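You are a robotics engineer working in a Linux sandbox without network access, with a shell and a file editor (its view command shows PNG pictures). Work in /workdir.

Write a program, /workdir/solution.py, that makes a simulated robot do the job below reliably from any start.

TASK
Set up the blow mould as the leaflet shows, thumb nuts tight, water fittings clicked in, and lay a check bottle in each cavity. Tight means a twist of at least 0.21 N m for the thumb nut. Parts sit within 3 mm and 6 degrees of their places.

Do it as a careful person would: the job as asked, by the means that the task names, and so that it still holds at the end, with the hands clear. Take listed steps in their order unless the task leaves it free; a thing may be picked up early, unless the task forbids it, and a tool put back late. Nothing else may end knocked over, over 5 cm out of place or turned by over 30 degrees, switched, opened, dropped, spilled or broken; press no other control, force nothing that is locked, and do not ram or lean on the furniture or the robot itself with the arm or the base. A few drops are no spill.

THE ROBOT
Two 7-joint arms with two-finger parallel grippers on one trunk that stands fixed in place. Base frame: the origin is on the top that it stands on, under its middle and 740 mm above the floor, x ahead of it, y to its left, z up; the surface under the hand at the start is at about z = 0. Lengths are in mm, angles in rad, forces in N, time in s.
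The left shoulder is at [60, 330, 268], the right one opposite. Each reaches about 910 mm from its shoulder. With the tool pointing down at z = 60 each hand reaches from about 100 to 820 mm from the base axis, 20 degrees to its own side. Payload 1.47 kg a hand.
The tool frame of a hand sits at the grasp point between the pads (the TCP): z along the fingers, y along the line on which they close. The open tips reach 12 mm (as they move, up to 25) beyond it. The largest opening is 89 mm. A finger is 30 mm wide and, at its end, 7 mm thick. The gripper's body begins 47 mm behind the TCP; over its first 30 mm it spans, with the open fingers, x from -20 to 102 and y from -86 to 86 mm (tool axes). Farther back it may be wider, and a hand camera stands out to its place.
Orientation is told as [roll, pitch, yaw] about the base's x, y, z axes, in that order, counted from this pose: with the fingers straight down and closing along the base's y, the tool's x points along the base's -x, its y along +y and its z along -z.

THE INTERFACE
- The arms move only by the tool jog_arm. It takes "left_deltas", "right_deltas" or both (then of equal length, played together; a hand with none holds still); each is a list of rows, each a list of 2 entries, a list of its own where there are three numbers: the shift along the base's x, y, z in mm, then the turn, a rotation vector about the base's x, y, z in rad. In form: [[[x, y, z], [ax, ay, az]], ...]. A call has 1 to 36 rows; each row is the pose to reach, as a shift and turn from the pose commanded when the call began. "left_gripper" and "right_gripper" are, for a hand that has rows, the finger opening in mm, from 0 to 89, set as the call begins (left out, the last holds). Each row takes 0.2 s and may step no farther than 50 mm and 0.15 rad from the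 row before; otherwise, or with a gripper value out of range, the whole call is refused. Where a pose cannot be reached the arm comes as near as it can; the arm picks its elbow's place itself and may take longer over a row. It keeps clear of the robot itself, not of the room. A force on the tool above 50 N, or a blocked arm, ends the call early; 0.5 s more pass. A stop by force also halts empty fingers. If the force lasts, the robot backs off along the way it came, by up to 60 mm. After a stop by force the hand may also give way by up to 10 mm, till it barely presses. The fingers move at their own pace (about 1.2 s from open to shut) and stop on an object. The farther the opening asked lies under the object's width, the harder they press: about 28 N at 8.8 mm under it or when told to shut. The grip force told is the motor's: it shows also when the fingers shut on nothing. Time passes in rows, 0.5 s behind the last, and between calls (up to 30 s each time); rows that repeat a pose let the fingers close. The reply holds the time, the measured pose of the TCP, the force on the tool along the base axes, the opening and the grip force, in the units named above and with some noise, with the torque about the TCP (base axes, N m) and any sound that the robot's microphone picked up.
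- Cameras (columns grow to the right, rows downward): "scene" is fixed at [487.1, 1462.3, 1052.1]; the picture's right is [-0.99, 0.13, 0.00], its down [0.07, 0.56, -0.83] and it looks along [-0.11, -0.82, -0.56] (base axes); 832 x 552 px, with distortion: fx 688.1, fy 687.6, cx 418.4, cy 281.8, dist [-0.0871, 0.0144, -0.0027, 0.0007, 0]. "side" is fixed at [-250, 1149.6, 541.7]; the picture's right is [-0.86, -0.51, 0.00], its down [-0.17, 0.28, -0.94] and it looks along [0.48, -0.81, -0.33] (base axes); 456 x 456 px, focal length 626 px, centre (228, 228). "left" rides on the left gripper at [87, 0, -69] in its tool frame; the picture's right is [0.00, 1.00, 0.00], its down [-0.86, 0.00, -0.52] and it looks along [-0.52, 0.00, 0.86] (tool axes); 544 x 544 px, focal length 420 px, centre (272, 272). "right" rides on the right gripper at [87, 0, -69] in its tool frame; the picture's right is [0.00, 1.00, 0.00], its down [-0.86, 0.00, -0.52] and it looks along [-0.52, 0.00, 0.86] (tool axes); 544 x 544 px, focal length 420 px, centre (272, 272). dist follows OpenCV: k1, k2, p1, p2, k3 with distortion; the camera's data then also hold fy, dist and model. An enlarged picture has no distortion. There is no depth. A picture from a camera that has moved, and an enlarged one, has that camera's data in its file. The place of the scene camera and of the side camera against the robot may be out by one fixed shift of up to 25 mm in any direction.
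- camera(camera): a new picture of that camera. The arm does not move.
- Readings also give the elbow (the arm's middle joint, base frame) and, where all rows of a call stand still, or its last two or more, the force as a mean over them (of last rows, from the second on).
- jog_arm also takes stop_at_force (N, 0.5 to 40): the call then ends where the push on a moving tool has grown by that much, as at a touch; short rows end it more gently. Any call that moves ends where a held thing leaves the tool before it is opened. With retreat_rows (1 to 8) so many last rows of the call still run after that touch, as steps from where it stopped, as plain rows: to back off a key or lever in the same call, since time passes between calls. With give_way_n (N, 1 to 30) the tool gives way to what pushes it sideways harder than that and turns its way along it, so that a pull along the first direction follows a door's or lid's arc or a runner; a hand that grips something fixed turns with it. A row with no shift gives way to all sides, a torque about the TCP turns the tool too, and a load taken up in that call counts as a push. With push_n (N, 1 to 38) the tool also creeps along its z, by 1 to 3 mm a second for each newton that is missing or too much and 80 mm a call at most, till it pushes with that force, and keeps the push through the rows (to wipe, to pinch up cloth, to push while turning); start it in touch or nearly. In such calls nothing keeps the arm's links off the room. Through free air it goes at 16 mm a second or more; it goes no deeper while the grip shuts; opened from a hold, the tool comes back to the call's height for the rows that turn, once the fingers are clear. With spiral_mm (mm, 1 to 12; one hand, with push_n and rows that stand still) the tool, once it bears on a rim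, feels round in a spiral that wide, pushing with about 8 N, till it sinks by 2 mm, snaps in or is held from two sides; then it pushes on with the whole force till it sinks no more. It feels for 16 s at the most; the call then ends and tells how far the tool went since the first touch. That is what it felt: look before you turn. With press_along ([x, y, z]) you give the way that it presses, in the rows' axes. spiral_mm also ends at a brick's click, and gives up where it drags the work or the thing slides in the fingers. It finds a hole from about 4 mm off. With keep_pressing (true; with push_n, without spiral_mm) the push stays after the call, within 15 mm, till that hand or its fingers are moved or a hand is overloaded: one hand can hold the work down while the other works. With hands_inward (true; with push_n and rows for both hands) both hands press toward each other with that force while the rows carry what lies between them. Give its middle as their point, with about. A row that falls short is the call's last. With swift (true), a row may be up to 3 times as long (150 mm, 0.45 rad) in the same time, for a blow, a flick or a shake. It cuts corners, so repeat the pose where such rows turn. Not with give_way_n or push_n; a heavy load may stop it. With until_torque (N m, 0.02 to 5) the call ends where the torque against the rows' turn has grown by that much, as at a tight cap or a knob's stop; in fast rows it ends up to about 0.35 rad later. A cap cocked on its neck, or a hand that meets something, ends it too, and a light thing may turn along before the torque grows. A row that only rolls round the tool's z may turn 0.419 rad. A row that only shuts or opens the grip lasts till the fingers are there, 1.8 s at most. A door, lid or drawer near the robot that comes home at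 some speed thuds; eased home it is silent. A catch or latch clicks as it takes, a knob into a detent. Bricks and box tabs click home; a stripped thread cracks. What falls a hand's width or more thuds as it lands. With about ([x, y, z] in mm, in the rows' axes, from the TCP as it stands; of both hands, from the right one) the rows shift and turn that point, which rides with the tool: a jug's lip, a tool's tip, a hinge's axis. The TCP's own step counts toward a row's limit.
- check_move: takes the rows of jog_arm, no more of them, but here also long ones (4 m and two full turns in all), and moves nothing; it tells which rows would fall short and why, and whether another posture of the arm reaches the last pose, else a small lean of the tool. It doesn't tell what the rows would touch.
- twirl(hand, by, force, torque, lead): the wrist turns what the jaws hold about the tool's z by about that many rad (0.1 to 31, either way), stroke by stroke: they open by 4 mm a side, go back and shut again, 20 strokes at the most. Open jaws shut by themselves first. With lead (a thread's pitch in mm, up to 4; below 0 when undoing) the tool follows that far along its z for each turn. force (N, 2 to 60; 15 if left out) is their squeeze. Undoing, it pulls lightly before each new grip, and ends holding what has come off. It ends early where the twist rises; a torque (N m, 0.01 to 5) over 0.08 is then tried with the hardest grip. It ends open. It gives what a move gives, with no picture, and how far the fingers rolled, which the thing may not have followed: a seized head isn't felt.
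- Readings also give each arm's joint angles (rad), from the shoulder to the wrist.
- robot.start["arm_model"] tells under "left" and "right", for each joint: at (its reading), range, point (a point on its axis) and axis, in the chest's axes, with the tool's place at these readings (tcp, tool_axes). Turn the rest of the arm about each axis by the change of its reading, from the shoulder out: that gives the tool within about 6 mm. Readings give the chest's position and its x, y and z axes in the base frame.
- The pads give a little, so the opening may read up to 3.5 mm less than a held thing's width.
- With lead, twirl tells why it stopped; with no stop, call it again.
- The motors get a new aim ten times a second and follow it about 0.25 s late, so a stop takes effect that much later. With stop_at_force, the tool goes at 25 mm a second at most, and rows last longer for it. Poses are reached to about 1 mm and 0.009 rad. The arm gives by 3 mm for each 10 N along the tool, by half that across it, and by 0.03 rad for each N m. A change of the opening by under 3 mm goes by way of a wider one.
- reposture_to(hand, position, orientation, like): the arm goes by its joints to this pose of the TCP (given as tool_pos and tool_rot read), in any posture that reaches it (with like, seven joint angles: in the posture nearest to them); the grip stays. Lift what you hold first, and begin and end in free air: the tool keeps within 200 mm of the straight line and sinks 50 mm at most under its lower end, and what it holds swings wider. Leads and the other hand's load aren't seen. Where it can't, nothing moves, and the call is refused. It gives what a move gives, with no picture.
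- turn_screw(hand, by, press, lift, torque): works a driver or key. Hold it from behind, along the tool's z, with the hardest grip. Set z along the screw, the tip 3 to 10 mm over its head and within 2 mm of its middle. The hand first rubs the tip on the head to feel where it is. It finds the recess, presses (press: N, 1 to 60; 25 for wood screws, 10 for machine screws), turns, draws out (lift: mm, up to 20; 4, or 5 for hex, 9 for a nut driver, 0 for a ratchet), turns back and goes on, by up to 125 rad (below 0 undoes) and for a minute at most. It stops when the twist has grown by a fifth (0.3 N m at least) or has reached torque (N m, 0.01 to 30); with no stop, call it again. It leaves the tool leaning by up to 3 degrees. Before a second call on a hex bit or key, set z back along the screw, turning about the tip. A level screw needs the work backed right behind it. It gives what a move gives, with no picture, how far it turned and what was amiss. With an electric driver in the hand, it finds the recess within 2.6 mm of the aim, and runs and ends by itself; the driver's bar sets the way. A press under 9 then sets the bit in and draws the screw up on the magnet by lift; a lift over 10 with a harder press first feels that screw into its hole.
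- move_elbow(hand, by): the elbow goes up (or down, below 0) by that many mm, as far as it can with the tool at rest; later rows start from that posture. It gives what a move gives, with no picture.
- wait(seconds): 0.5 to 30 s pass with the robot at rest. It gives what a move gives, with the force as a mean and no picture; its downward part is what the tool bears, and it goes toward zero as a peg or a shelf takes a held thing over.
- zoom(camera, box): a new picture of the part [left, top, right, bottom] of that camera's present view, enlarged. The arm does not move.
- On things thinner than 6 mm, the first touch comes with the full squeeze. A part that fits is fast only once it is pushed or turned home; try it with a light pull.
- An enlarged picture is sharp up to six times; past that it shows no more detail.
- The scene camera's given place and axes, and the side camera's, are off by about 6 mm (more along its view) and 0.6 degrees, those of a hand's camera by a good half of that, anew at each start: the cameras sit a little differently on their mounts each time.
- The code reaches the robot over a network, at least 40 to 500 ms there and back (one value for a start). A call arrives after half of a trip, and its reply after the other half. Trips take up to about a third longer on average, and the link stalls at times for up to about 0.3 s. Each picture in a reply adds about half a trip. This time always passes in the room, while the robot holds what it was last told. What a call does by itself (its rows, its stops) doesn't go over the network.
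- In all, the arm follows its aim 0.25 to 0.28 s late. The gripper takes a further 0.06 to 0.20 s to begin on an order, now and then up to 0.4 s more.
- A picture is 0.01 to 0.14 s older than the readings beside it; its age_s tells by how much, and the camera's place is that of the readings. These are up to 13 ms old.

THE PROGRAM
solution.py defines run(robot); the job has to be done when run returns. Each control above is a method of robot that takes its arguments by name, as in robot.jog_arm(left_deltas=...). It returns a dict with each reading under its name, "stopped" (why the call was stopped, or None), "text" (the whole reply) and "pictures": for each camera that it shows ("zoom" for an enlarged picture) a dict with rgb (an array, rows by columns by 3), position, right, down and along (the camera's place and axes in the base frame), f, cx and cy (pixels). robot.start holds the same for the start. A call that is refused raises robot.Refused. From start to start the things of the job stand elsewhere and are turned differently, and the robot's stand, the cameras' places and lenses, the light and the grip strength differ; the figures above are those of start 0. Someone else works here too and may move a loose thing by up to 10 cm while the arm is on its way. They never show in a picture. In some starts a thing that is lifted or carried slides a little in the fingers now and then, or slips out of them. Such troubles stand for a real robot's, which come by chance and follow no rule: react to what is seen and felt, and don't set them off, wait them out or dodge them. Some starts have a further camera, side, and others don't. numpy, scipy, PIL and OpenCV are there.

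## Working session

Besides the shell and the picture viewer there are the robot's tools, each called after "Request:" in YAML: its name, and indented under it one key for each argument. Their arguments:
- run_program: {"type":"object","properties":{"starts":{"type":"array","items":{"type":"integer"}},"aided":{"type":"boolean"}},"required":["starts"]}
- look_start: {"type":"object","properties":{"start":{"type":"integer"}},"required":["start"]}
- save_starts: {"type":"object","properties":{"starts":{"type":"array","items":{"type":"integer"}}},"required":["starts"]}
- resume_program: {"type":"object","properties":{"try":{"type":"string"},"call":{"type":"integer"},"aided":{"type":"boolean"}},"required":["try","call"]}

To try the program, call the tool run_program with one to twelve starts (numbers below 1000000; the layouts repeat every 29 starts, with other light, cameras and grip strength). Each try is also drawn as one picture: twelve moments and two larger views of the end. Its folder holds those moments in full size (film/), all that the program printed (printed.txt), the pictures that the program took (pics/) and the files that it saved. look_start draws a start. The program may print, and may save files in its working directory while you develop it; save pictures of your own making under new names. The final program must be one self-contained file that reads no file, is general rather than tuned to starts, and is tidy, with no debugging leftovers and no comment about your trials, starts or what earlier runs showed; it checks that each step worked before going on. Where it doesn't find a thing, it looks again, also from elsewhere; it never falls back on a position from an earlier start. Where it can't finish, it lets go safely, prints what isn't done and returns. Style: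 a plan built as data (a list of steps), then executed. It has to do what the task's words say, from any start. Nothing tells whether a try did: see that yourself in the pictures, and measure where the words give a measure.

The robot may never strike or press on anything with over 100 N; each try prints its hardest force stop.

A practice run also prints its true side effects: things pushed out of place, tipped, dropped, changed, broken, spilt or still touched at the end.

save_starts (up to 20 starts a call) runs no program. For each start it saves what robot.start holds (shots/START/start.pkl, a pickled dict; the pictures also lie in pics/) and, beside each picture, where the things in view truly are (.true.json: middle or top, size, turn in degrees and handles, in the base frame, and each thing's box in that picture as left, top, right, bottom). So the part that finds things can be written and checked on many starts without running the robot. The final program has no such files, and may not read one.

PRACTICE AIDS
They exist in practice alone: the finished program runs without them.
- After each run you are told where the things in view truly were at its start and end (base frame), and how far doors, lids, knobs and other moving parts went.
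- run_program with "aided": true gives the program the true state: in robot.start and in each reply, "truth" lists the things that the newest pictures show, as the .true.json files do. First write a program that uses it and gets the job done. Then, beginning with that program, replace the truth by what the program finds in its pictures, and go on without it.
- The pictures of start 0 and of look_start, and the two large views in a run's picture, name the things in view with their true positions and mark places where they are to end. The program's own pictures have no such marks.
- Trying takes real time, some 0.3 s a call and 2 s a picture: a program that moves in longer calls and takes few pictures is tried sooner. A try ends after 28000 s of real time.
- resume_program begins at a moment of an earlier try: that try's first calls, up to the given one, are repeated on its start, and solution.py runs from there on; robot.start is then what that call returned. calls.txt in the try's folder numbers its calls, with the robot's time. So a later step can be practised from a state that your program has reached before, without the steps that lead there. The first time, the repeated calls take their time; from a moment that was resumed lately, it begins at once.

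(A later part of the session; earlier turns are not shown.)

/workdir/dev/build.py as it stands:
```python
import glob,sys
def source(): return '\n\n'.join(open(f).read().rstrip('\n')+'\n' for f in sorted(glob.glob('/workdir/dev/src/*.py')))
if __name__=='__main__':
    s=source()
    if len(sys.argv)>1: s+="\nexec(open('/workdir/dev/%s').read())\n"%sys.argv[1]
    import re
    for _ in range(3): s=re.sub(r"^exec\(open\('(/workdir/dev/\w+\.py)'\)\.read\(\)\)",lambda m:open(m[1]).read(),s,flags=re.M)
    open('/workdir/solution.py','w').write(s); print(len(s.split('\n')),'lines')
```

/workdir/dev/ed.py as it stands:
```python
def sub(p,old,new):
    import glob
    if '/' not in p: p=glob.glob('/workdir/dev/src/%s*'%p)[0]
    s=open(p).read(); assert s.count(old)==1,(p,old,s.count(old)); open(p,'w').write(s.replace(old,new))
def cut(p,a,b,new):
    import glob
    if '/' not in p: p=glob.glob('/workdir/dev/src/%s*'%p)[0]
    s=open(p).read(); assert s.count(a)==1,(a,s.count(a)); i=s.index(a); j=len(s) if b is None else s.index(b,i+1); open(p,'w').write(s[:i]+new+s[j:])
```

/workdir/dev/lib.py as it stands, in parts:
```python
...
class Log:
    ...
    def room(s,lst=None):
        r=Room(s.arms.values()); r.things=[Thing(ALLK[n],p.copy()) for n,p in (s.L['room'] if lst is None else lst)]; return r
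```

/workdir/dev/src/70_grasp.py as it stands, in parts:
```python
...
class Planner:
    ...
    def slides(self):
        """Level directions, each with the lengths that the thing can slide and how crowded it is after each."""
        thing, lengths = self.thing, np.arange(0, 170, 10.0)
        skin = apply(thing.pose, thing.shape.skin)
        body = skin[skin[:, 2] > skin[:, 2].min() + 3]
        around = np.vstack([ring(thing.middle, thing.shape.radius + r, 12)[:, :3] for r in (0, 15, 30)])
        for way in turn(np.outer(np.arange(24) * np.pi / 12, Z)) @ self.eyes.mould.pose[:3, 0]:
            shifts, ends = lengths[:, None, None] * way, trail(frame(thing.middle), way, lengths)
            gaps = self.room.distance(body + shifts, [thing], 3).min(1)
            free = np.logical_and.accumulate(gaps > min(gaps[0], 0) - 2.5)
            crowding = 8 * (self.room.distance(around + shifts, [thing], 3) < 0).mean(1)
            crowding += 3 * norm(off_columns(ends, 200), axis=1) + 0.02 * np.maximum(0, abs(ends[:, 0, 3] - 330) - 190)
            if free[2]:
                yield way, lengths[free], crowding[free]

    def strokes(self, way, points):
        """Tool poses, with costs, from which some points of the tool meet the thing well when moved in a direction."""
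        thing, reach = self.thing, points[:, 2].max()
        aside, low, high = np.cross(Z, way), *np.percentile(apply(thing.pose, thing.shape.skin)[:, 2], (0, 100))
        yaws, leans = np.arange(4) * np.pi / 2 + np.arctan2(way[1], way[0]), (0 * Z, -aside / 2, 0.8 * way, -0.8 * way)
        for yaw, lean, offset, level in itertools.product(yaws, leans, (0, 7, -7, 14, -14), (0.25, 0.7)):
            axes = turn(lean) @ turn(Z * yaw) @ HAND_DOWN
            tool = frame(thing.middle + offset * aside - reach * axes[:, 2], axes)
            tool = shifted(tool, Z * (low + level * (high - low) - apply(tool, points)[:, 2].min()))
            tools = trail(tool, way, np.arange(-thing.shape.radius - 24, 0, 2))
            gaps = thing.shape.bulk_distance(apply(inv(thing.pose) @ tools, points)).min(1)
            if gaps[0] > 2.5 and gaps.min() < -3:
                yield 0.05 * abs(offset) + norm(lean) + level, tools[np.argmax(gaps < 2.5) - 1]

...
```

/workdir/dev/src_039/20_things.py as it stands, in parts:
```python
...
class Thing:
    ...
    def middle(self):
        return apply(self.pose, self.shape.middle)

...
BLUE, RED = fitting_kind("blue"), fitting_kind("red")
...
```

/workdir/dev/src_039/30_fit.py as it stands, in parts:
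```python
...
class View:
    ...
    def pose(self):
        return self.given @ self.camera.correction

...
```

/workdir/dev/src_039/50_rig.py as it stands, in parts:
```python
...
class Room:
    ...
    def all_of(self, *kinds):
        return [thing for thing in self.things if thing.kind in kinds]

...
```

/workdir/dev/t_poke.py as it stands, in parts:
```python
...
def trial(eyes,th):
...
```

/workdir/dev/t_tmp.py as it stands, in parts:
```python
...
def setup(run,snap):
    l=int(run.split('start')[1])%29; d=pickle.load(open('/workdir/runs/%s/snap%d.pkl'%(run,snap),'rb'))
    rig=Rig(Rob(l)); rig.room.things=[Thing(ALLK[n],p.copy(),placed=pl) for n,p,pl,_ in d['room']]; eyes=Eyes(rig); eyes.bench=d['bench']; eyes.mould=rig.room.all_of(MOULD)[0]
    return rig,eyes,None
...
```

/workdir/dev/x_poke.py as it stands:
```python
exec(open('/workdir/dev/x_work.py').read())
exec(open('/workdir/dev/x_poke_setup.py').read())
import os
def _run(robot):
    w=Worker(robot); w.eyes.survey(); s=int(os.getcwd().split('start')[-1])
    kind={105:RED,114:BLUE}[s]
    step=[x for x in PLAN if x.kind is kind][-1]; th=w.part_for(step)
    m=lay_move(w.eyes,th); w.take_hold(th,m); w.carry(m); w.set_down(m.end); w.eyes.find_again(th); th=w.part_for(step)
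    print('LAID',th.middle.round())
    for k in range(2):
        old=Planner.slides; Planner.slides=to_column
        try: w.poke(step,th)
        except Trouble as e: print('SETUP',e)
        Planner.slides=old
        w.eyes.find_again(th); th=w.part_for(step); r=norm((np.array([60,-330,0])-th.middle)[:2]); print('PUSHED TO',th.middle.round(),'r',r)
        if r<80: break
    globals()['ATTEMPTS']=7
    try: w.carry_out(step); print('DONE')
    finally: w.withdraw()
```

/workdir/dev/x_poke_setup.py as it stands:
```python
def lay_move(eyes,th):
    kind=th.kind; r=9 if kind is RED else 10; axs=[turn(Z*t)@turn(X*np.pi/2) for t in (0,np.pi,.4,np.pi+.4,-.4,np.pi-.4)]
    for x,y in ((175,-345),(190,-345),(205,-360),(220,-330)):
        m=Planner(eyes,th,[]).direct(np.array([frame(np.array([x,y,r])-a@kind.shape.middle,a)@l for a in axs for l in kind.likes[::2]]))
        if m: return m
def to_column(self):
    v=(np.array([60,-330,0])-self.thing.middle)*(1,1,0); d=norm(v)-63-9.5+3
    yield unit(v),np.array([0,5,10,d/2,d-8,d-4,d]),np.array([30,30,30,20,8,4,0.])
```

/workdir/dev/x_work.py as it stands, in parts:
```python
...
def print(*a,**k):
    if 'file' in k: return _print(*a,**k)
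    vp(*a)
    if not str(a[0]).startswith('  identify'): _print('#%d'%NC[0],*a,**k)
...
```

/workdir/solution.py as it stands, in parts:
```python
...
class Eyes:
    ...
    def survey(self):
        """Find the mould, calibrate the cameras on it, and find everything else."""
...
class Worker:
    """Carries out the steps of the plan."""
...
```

```bash
cd /workdir; head -c 1500 runs/043_start105/printed.txt; echo; awk '/== STEP/{f=1} f' runs/043_start105/verbose.txt | grep -v "repos" | cut -c1-210 | head -90
```

```text
#158 LAID [ 175. -345.    9.]
#158  POKE red water fitting [ 175. -345.    9.] ('left', 'c5.9', array([ 205., -298.,   51.]), array([-42.,   6.,   0.]), 'tilt 46') 1s
#158  POKE red water fitting [ 175. -345.    9.] ('right', 'c1.6', array([ 222., -352.,   61.]), array([-46.,   6.,   0.]), 'tilt 29') 1s
#200 PUSHED TO [ 138. -328.    9.] r 78.14856542107887
#212  SHOVE red water fitting [ 138. -328.    9.] ('right', 'c2.4', array([ 156., -286.,   23.]), array([  41., -155.,    0.]), 'tilt 46') 8s
#254  SHOVE red water fitting [ 132. -355.    9.] ('right', 'c3.9', array([ 169., -327.,   23.]), array([ -41., -155.,    0.]), 'tilt 46') 7s
#324  SHOVE red water fitting [ 115. -369.    9.] None 7s
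#324  POKE red water fitting [ 115. -369.    9.] None 4s
#324  POKE red water fitting [ 115. -369.    9.] ('right', 'c2.7', array([ 173., -349.,   51.]), array([  -0., -160.,    0.]), 'tilt 46') 4s
#500 Traceback (most recent call last):
  File "solution.py", line 2465, in run
    try: _run(Spy(robot))
         ~~~~^^^^^^^^^^^^
  File "solution.py", line 2494, in _run
    try: w.carry_out(step); print('DONE')
         ~~~~~~~~~~~^^^^^^
  File "solution.py", line 2446, in co
    vp('== STEP',step.name,'call',NC[0],'real %.0f'%(time.time()-T0)); snap(s); _co(s,step)
                                                                                ~~~^^^^^^^^
  File "solution.py", line 1969, in carry_out
    raise Trouble(f"gave up on the {step.name}")
<run_path>.Trouble: gave up on the red w
== STEP red water fitting on the red side call 200 real 465
  identify#28 ['red'] [ 138. -328.    9.] -> red water fitting [ 138.  -328.     8.9] tilt 91 merit 0.80 1.6s
  identify#29 ['red'] [ 138. -328.    9.] -> red water fitting [ 138.2 -328.1    8.9] tilt 91 merit 0.80 2.4s
 SHOVE red water fitting [ 138. -328.    9.] ('right', 'c2.4', array([ 156., -286.,   23.]), array([  41., -155.,    0.]), 'tilt 46') 8s
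   #213 jog_a r [0. 0. 0.] 1 {'right_gripper': 0.0} -> [ 104.9 -451.4  187.1] E [0.  0.1 0.1] F [-0.5  0.5  0.5] gap 0.0 right_mean force: [0.1, 0.14, -0.18]
   #216 jog_a r [-67.1 -28.9 -70.2] 21 {'stop_at_force': 4.0} -> [ 166.5 -281.8   34.6] E [-0.2 -0.2  0.2] F [-1.   0.  -0.1] gap 0.0 
   #217 jog_a r [-10.6  -4.6 -11.1] 7 {'stop_at_force': 4.0} -> [ 155.1 -286.7   23.1] E [-1.1 -0.5 -0.3] F [-0.6 -0.2  0.6] gap 0.0 
   #218 jog_a r [  41.3 -154.6    0. ] 36 {'stop_at_force': 9} -> [ 197.3 -441.3   22.2] E [-0.2 -0.5 -1.2] F [-1.3  0.4 -0.4] gap 0.0 
   #219 jog_a r [-1.   3.9  0. ] 1  -> [ 196.7 -437.2   23.3] E [ 0.2 -0.3 -0.1] F [-0.2 -0.8  0. ] gap 0.0 
   #220 jog_a r [73.3 19.6 73.7] 22 {'stop_at_force': 15} -> [ 269.6 -417.1   96.4] E [-0.1  0.2 -0.6] F [-0.4  0.3 -0.3] gap 0.0 
   #222 jog_a r [0. 0. 0.] 1 {'right_gripper': 89.0} -> [ 255.3 -463.1  213.4] E [-0.1 -0.3 -0.1] F [ 0.9  0.2 -0.2] gap 88.4 right_mean force: [0.04, 0.03, -0.01]
  identify#30 ['red'] [ 179. -483.    9.] -> None 1.1s
  identify#31 ['red'] [ 179. -483.    9.] -> None 1.5s
  identify#32 ['red'] [ 141. -352.   15.] -> red water fitting [ 132.  -354.7    8.9] tilt 92 merit 0.85 1.5s
  identify#33 ['red'] [ 141. -352.   15.] -> red water fitting [ 132.  -354.8    8.7] tilt 91 merit 0.83 1.7s
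  identify#34 ['red'] [ 132. -355.    9.] -> red water fitting [ 132.  -354.8    8.8] tilt 92 merit 0.87 1.0s
  identify#35 ['red'] [ 132. -355.    9.] -> red water fitting [ 132.  -354.7    8.9] tilt 92 merit 0.87 1.7s
 SHOVE red water fitting [ 132. -355.    9.] ('right', 'c3.9', array([ 169., -327.,   23.]), array([ -41., -155.,    0.]), 'tilt 46') 7s
   #255 jog_a r [0. 0. 0.] 1 {'right_gripper': 0.0} -> [  41.7 -445.3  186.6] E [ 0.1 -0.1 -0.3] F [0.4 0.1 0. ] gap 0.0 right_mean force: [-0.12, 0.2, -0.04]
   #258 jog_a r [-74.6   1.5 -70.3] 21 {'stop_at_force': 4.0} -> [ 181.2 -327.    34.1] E [ 1.   0.6 -0.2] F [-0.8 -0.4 -0.2] gap 0.0 
   #259 jog_a r [-0.6 -0.4  0.1] 1  -> [ 180.  -327.7   34.2] E [ 0.4  0.3 -0.2] F [ 1.  -0.5  0. ] gap 0.0 
   #260 jog_a r [-11.6   0.2 -11. ] 7 {'stop_at_force': 4.0} -> [ 168.4 -327.5   23.5] E [0.5 0.3 0.1] F [ 0.  -0.3  0.2] gap 0.0 
   #261 jog_a r [ -40.9 -154.2   -0.1] 36 {'stop_at_force': 9} -> [ 127.9 -482.6   23.3] E [ 0.8 -0.7  0. ] F [ 0.3 -0.4 -0.2] gap 0.0 
   #262 jog_a r [1.  3.9 0. ] 1  -> [ 128.1 -477.5   23.2] E [ 0.   0.5 -0.1] F [-0.5  0.4 -0.3] gap 0.0 
   #263 jog_a r [ 70.8 -29.1  73.7] 22 {'stop_at_force': 15} -> [ 197.8 -508.1   96.9] E [-1.1 -1.  -0.1] F [-0.1  0.7  0.2] gap 0.0 
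   #265 jog_a r [0. 0. 0.] 1 {'right_gripper': 89.0} -> [ 166.9 -530.8  213. ] E [-0.6 -0.5 -0.5] F [-1.   0.   0.8] gap 88.9 right_mean force: [0.04, 0.01, 0.19]
  identify#36 ['red'] [  91. -510.    9.] -> None 1.0s
  identify#37 ['red'] [  91. -510.    9.] -> None 1.5s
  identify#38 ['red'] [ 126. -370.   15.] -> red water fitting [ 114.4 -368.7    9. ] tilt 92 merit 0.58 2.9s
  identify#39 ['red'] [ 126. -370.   15.] -> red water fitting [ 114.4 -368.8    9. ] tilt 92 merit 0.58 8.0s
  identify#40 ['red'] [ 114. -369.    9.] -> red water fitting [ 114.8 -368.7    9.4] tilt 92 merit 0.60 2.9s
  identify#41 ['red'] [ 114. -369.    9.] -> red water fitting [ 114.3 -368.8    8.8] tilt 92 merit 0.50 7.6s
  identify#42 ['red'] [ 125. -368.   15.] -> red water fitting [ 114.4 -368.8    9. ] tilt 92 merit 0.59 3.2s
  identify#43 ['red'] [ 125. -368.   15.] -> red water fitting [ 114.4 -368.8    9.1] tilt 92 merit 0.61 5.7s
  identify#44 ['red'] [ 114. -369.    9.] -> red water fitting [ 114.6 -368.8    8.8] tilt 92 merit 0.60 2.5s
  identify#45 ['red'] [ 114. -369.    9.] -> red water fitting [ 114.6 -368.8    8.8] tilt 92 merit 0.59 5.8s
 SHOVE red water fitting [ 115. -369.    9.] None 7s
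 move guide pin [ 413. -234.   28.] w14 left c2.2(1.5 0.2 0.2) tilt 0->0 open 14 tip [ 0.  0. 37.] end [ 413. -234.    0.] 0s
 POKE red water fitting [ 115. -369.    9.] None 4s
 move guide pin [ 413. -234.   28.] w14 right c1.9(1.5 0.2 0.2) tilt 0->0 open 14 tip [ 0.  0. 37.] end [ 413. -234.    0.] 0s
 POKE red water fitting [ 115. -369.    9.] ('right', 'c2.7', array([ 173., -349.,   51.]), array([  -0., -160.,    0.]), 'tilt 46') 4s
   #325 jog_a r [0. 0. 0.] 1 {'right_gripper': 28.0} -> [  24.3 -459.5  186.6] E [ 0.1 -0.3 -0.3] F [ 0.8 -0.8  0.6] gap 28.4 right_mean force: [0.02, 0.01, 0.18]
  sight v106 guide pin shift [-0.    0.08  0.  ] turn 0.000 merit 0.82
   #331 jog_a r [ -0.    0.1 -59. ] 12 {'stop_at_force': 4.0} -> [ 412.3 -234.    78.3] E [-0.5  0.1  0.3] F [ 0.4  0.  -0.1] gap 28.4 
   #332 jog_a r [ 0.3 -0.1 -0.2] 1  -> [ 413.1 -234.5   77.9] E [ 0.  -0.3  0.1] F [0.8 0.8 0. ] gap 28.4 
   #333 jog_a r [  0.   0. -16.] 7 {'stop_at_force': 4.0} -> [ 413.8 -234.2   62.1] E [ 0.7 -0.   0.3] F [ 0.7  0.4 -0.8] gap 28.4 
   #334 jog_a r [0. 0. 0.] 1 {'right_gripper': 0.0} -> [ 413.7 -234.2   62.1] E [ 0.6 -0.   0.3] F [-0.3  0.2  0.7] gap 14.0 right_mean force: [-0.15, 0.0, -0.11]
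   #335 jog_a r [-0. -0. 75.] 15 {'stop_at_force': 15} -> [ 414.3 -233.4  136.3] E [ 1.2  0.8 -0.5] F [ 0.1  0.9 -0.6] gap 14.0 
   #336 jog_a r [0. 0. 0.] 1 {'right_gripper': 0.0} -> [ 414.3 -233.4  136.1] E [ 1.2  0.8 -0.7] F [-0.3  0.4 -0.5] gap 14.0 right_mean force: [0.14, -0.39, -0.37]
   #339 jog_a r [-42.3   0.  -62. ] 16 {'stop_at_force': 4.0} -> [ 182.2 -349.3   64.1] E [ 0.1 -0.3  0. ] F [-0.9  0.1 -0.6] gap 14.0 
   #340 jog_a r [ -9.    0.  -13.2] 7 {'stop_at_force': 4.0} -> [ 173.1 -348.9   50.1] E [ 0.   0.1 -0.7] F [-0.1  0.8 -0.8] gap 14.0 
   #341 jog_a r [  -0.1 -160.     0. ] 36 {'stop_at_force': 9} -> [ 172.9 -509.1   50.5] E [-0.1 -0.1 -0.3] F [ 0.5 -0.7 -0.5] gap 14.0 heard: thud, thud
   #342 jog_a r [0. 4. 0.] 1  -> [ 173.1 -504.4   51.3] E [0.1 0.6 0.5] F [ 0.8 -0.5 -0.8] gap 14.0 
   #343 jog_a r [ 0.   0.  70.6] 15 {'stop_at_force': 15} -> [ 172.9 -504.7  122. ] E [-0.1  0.3  0.6] F [-0.4  0.  -0.7] gap 14.0 
   #346 jog_a r [  0.   0. -66.] 14 {'stop_at_force': 2.5} -> [ 412.5 -234.    70.2] E [-0.4  0.4 -0.9] F [-1.1  0.1 -0.9] gap 14.0 
   #347 jog_a r [ 0.2 -0.3  0.5] 1  -> [ 412.6 -234.1   71.2] E [-0.5  0.6 -0.4] F [-0.1  0.2 -0.8] gap 14.0 
   #348 jog_a r [  0.   0. -10.] 4 {'stop_at_force': 2.5} -> [ 413.  -234.2   62.4] E [-0.1  0.5  0.8] F [ 1.1  0.4 -0.2] gap 14.0 
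   #349 jog_a r [0. 0. 0.] 1 {'right_gripper': 28.0} -> [ 412.8 -234.2   62.3] E [-0.3  0.5  0.7] F [-0.2  0.1  0. ] gap 27.8 right_mean force: [0.09, -0.01, 0.23]
   #350 jog_a r [-0.  -0.  37.5] 8 {'stop_at_force': 15} -> [ 412.9 -235.3   99.4] E [-0.2 -0.6  0.2] F [ 1.  -0.9  0. ] gap 27.8 
   #352 jog_a r [0. 0. 0.] 1 {'right_gripper': 89.0} -> [ 392.1 -157.8  221.2] E [-0.5 -0.   0. ] F [ 0.1  0.2 -0.6] gap 88.6 right_mean force: [0.2, 0.0, 0.13]
  identify#46 ['pin'] [ 413. -234.   17.] -> guide pin [ 412.6 -233.    27.6] tilt 0 merit 0.83 0.3s
  identify#47 ['red'] [ 114. -529.    9.] -> None 1.0s
  identify#48 ['red'] [ 114. -529.    9.] -> None 1.4s
  identify#49 ['red'] [227. 129.  56.] -> None 2.1s
  identify#50 ['red'] [227. 129.  56.] -> None 2.4s
  identify#51 ['red'] [228. 127.  56.] -> None 2.1s
  identify#52 ['red'] [228. 127.  56.] -> None 2.7s
  identify#53 ['red'] [228. 382.  56.] -> None 1.3s
  identify#54 ['red'] [228. 382.  56.] -> None 2.0s
  identify#55 ['red'] [292. 408.  23.] -> None 2.2s
  identify#56 ['red'] [292. 408.  23.] -> None 3.3s
  identify#57 ['red'] [286.  96.  23.] -> None 1.9s
  identify#58 ['red'] [286.  96.  23.] -> None 2.3s
  identify#59 ['red'] [244. 407.  23.] -> None 1.5s
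  identify#60 ['red'] [244. 407.  23.] -> None 2.2s
  identify#61 ['red'] [222. 125.  56.] -> None 1.9s
  identify#62 ['red'] [222. 125.  56.] -> None 2.2s
  identify#63 ['red'] [244. 118.  56.] -> None 1.3s
  identify#64 ['red'] [244. 118.  56.] -> None 2.3s
  identify#65 ['red'] [416. 253.  15.] -> None 1.6s
  identify#66 ['red'] [416. 253.  15.] -> None 2.1s
  identify#67 ['red'] [222. 125.  56.] -> None 1.3s
  identify#68 ['red'] [222. 125.  56.] -> None 1.9s
  identify#69 ['red'] [222. 384.  56.] -> None 1.2s
  identify#70 ['red'] [222. 384.  56.] -> None 1.8s
  identify#71 ['red'] [416. 319.  15.] -> None 1.6s
  identify#72 ['red'] [416. 319.  15.] -> None 2.2s
  identify#73 ['red'] [470. 310.  15.] -> None 1.2s
  identify#74 ['red'] [470. 310.  15.] -> None 2.1s
Traceback (most recent call last):
```

```bash
cd /workdir; grep -n -A14 "def bench(" dev/src/*.py; cat > /tmp/e.py <<'E'
exec(open('/workdir/dev/ed.py').read())
sub('70','''        thing, lengths = self.thing, np.arange(0, 170, 10.0)
''','''        thing, lengths, (low, high) = self.thing, np.arange(0, 170, 10.0), self.eyes.bench
''')
sub('70','''            free = np.logical_and.accumulate(gaps > min(gaps[0], 0) - 2.5)
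''','''            to_edge = np.minimum(ends[:, :2, 3] - low[:2], high[:2] - ends[:, :2, 3]).min(1)
            free = np.logical_and.accumulate((gaps > min(gaps[0], 0) - 2.5) & (to_edge > min(to_edge[0] - 1, 160)))
''')
sub('70','''                yield 0.05 * abs(offset) + norm(lean) + level, tools[np.argmax(gaps < 2.5) - 1]''',
'''                glancing = 0.05 * abs(offset) + 0.4 * max(0, 7 + gaps.min())
                yield glancing + norm(lean) + level, tools[np.argmax(gaps < 2.5) - 1]''')
E
python3 /tmp/e.py; cat > /tmp/a.py <<'E'
import sys
__name__='x'; exec(open('/workdir/dev/t_poke.py').read())
L=Log('043_start105'); print(L.L['bench'])
rig,eyes,_=setup('043_start105',200); th=rig.room.all_of(RED)[0]
for k in eval(sys.argv[1]):
    th.pose=L.L['ident'][k]['got'][1]; print(k,th.middle.round(),th.pose[:3,2],trial(eyes,th),flush=True)
E
(python3 /tmp/a.py "[29,45]" > /tmp/p1.txt 2>&1 &); python3 /tmp/a.py "[35]"; sleep 75; cat /tmp/p1.txt
```

```text
dev/src/35_search.py:47:    def bench(self):
dev/src/35_search.py-48-        """The lowest and the highest x and y at which the bench is seen."""
dev/src/35_search.py-49-        mask = cv2.morphologyEx((self.share("bench", 0) > 0.3).astype(np.uint8), cv2.MORPH_OPEN, np.ones((5, 5)))
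dev/src/35_search.py-50-        rows, columns = np.nonzero(mask)
dev/src/35_search.py-51-        return np.percentile(np.column_stack([self.xs[rows], self.ys[columns]]), (0.05, 99.95), axis=0)
dev/src/35_search.py-52-
dev/src/35_search.py-53-    def oblongs(self, length, width, height, taken=()):
dev/src/35_search.py-54-        """The level poses, best first, at which a grey oblong lies apart from the things already taken."""
dev/src/35_search.py-55-        grey = self.share("grey", height)
dev/src/35_search.py-56-        spots = grid(self.xs, self.ys, [0]).reshape(*grey.shape, 3)
dev/src/35_search.py-57-        for thing in taken:
dev/src/35_search.py-58-            local = apply(inv(thing.pose), spots)[..., :2]
dev/src/35_search.py-59-            grey[((local > thing.shape.low[:2] - 5) & (local < thing.shape.high[:2] + 5)).all(-1)] = -0.5
dev/src/35_search.py-60-        half = int(np.hypot(length, width) / 2 / self.PITCH) + 5
dev/src/35_search.py-61-        offsets = grid(*[np.arange(-half, half + 1) * self.PITCH] * 2, [0]).reshape(2 * half + 1, -1, 3)
[[ -39. -399.]
 [ 636.  900.]]
35 [ 132. -355.    9.] [ 0.82  0.58 -0.03] shove right c5.6 from [ 154. -381.   23.] by [ 39. 145.   0.] tilt 46 23s
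[[ -39. -399.]
 [ 636.  900.]]
29 [ 138. -328.    9.] [ 0.48  0.88 -0.03] poke right c2.7 from [ 183. -352.   51.] by [  0. 160.   0.] tilt 46 grip z 37 31s
45 [ 115. -369.    9.] [ 0.99  0.11 -0.03] poke right c3.5 from [ 140. -416.   51.] by [113. 113.   0.] tilt 46 grip z 37 44s
```

```bash
cd /workdir; cat > /tmp/e.py <<'E'
exec(open('/workdir/dev/ed.py').read())
sub('70','''            to_edge = np.minimum(ends[:, :2, 3] - low[:2], high[:2] - ends[:, :2, 3]).min(1)
            free = np.logical_and.accumulate((gaps > min(gaps[0], 0) - 2.5) & (to_edge > min(to_edge[0] - 1, 160)))
''','''            to_edges = np.hstack([ends[:, :2, 3] - low, high - ends[:, :2, 3]])
            stays_on_bench = (to_edges > np.minimum(to_edges[0] - 1, 160)).all(1)
            free = np.logical_and.accumulate(stays_on_bench & (gaps > min(gaps[0], 0) - 2.5))
''')
p='/workdir/dev/x_poke.py'
sub(p,"def _run(robot):\n    w=Worker(robot); w.eyes.survey(); s=int(os.getcwd().split('start')[-1])","_plain=_run\ndef _run(robot):\n    s=int(os.getcwd().split('start')[-1])\n    if s!=105: return _plain(robot)\n    w=Worker(robot); w.eyes.survey()")
E
python3 /tmp/e.py; python3 /tmp/a.py "[29]"; python3 dev/t_tidy.py; python3 dev/build.py x_poke.py; tail -22 solution.py | cut -c1-160; cp -r dev/src dev/src_044; df -h /workdir | tail -1; du -sh runs
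```

```text
[[ -39. -399.]
 [ 636.  900.]]
29 [ 138. -328.    9.] [ 0.48  0.88 -0.03] poke right c2.7 from [ 183. -352.   51.] by [  0. 160.   0.] tilt 46 grip z 37 33s
2349 lines
unused ['run']
local unused limbs {'eye', 'pitch'}
local unused gather {'layer'}
[(611, 'trial = pose @ frame((p[6], p[7], 0), turn(Z * p[8] / 300))'), (612, 'return np.concatenate([0.05 * p] + [(view.project(apply(trial, marks)) - pixels).ravel()')]
2503 lines

import os
_plain=_run
def _run(robot):
    s=int(os.getcwd().split('start')[-1])
    if s!=105: return _plain(robot)
    w=Worker(robot); w.eyes.survey()
    kind={105:RED,114:BLUE}[s]
    step=[x for x in PLAN if x.kind is kind][-1]; th=w.part_for(step)
    m=lay_move(w.eyes,th); w.take_hold(th,m); w.carry(m); w.set_down(m.end); w.eyes.find_again(th); th=w.part_for(step)
    print('LAID',th.middle.round())
    for k in range(2):
        old=Planner.slides; Planner.slides=to_column
        try: w.poke(step,th)
        except Trouble as e: print('SETUP',e)
        Planner.slides=old
        w.eyes.find_again(th); th=w.part_for(step); r=norm((np.array([60,-330,0])-th.middle)[:2]); print('PUSHED TO',th.middle.round(),'r',r)
        if r<80: break
    globals()['ATTEMPTS']=7
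    try: w.carry_out(step); print('DONE')
    finally: w.withdraw()

/dev/vda        252G  5.1G   77G   7% /
3.4G	runs
```

```bash
cd /workdir; ls runs | tail -3; wc -l solution.py; diff -rq dev/src dev/src_044; python3 -m py_compile solution.py && echo ok
```

```text
042_start7
043_start105
043_start114
2502 solution.py
ok
```

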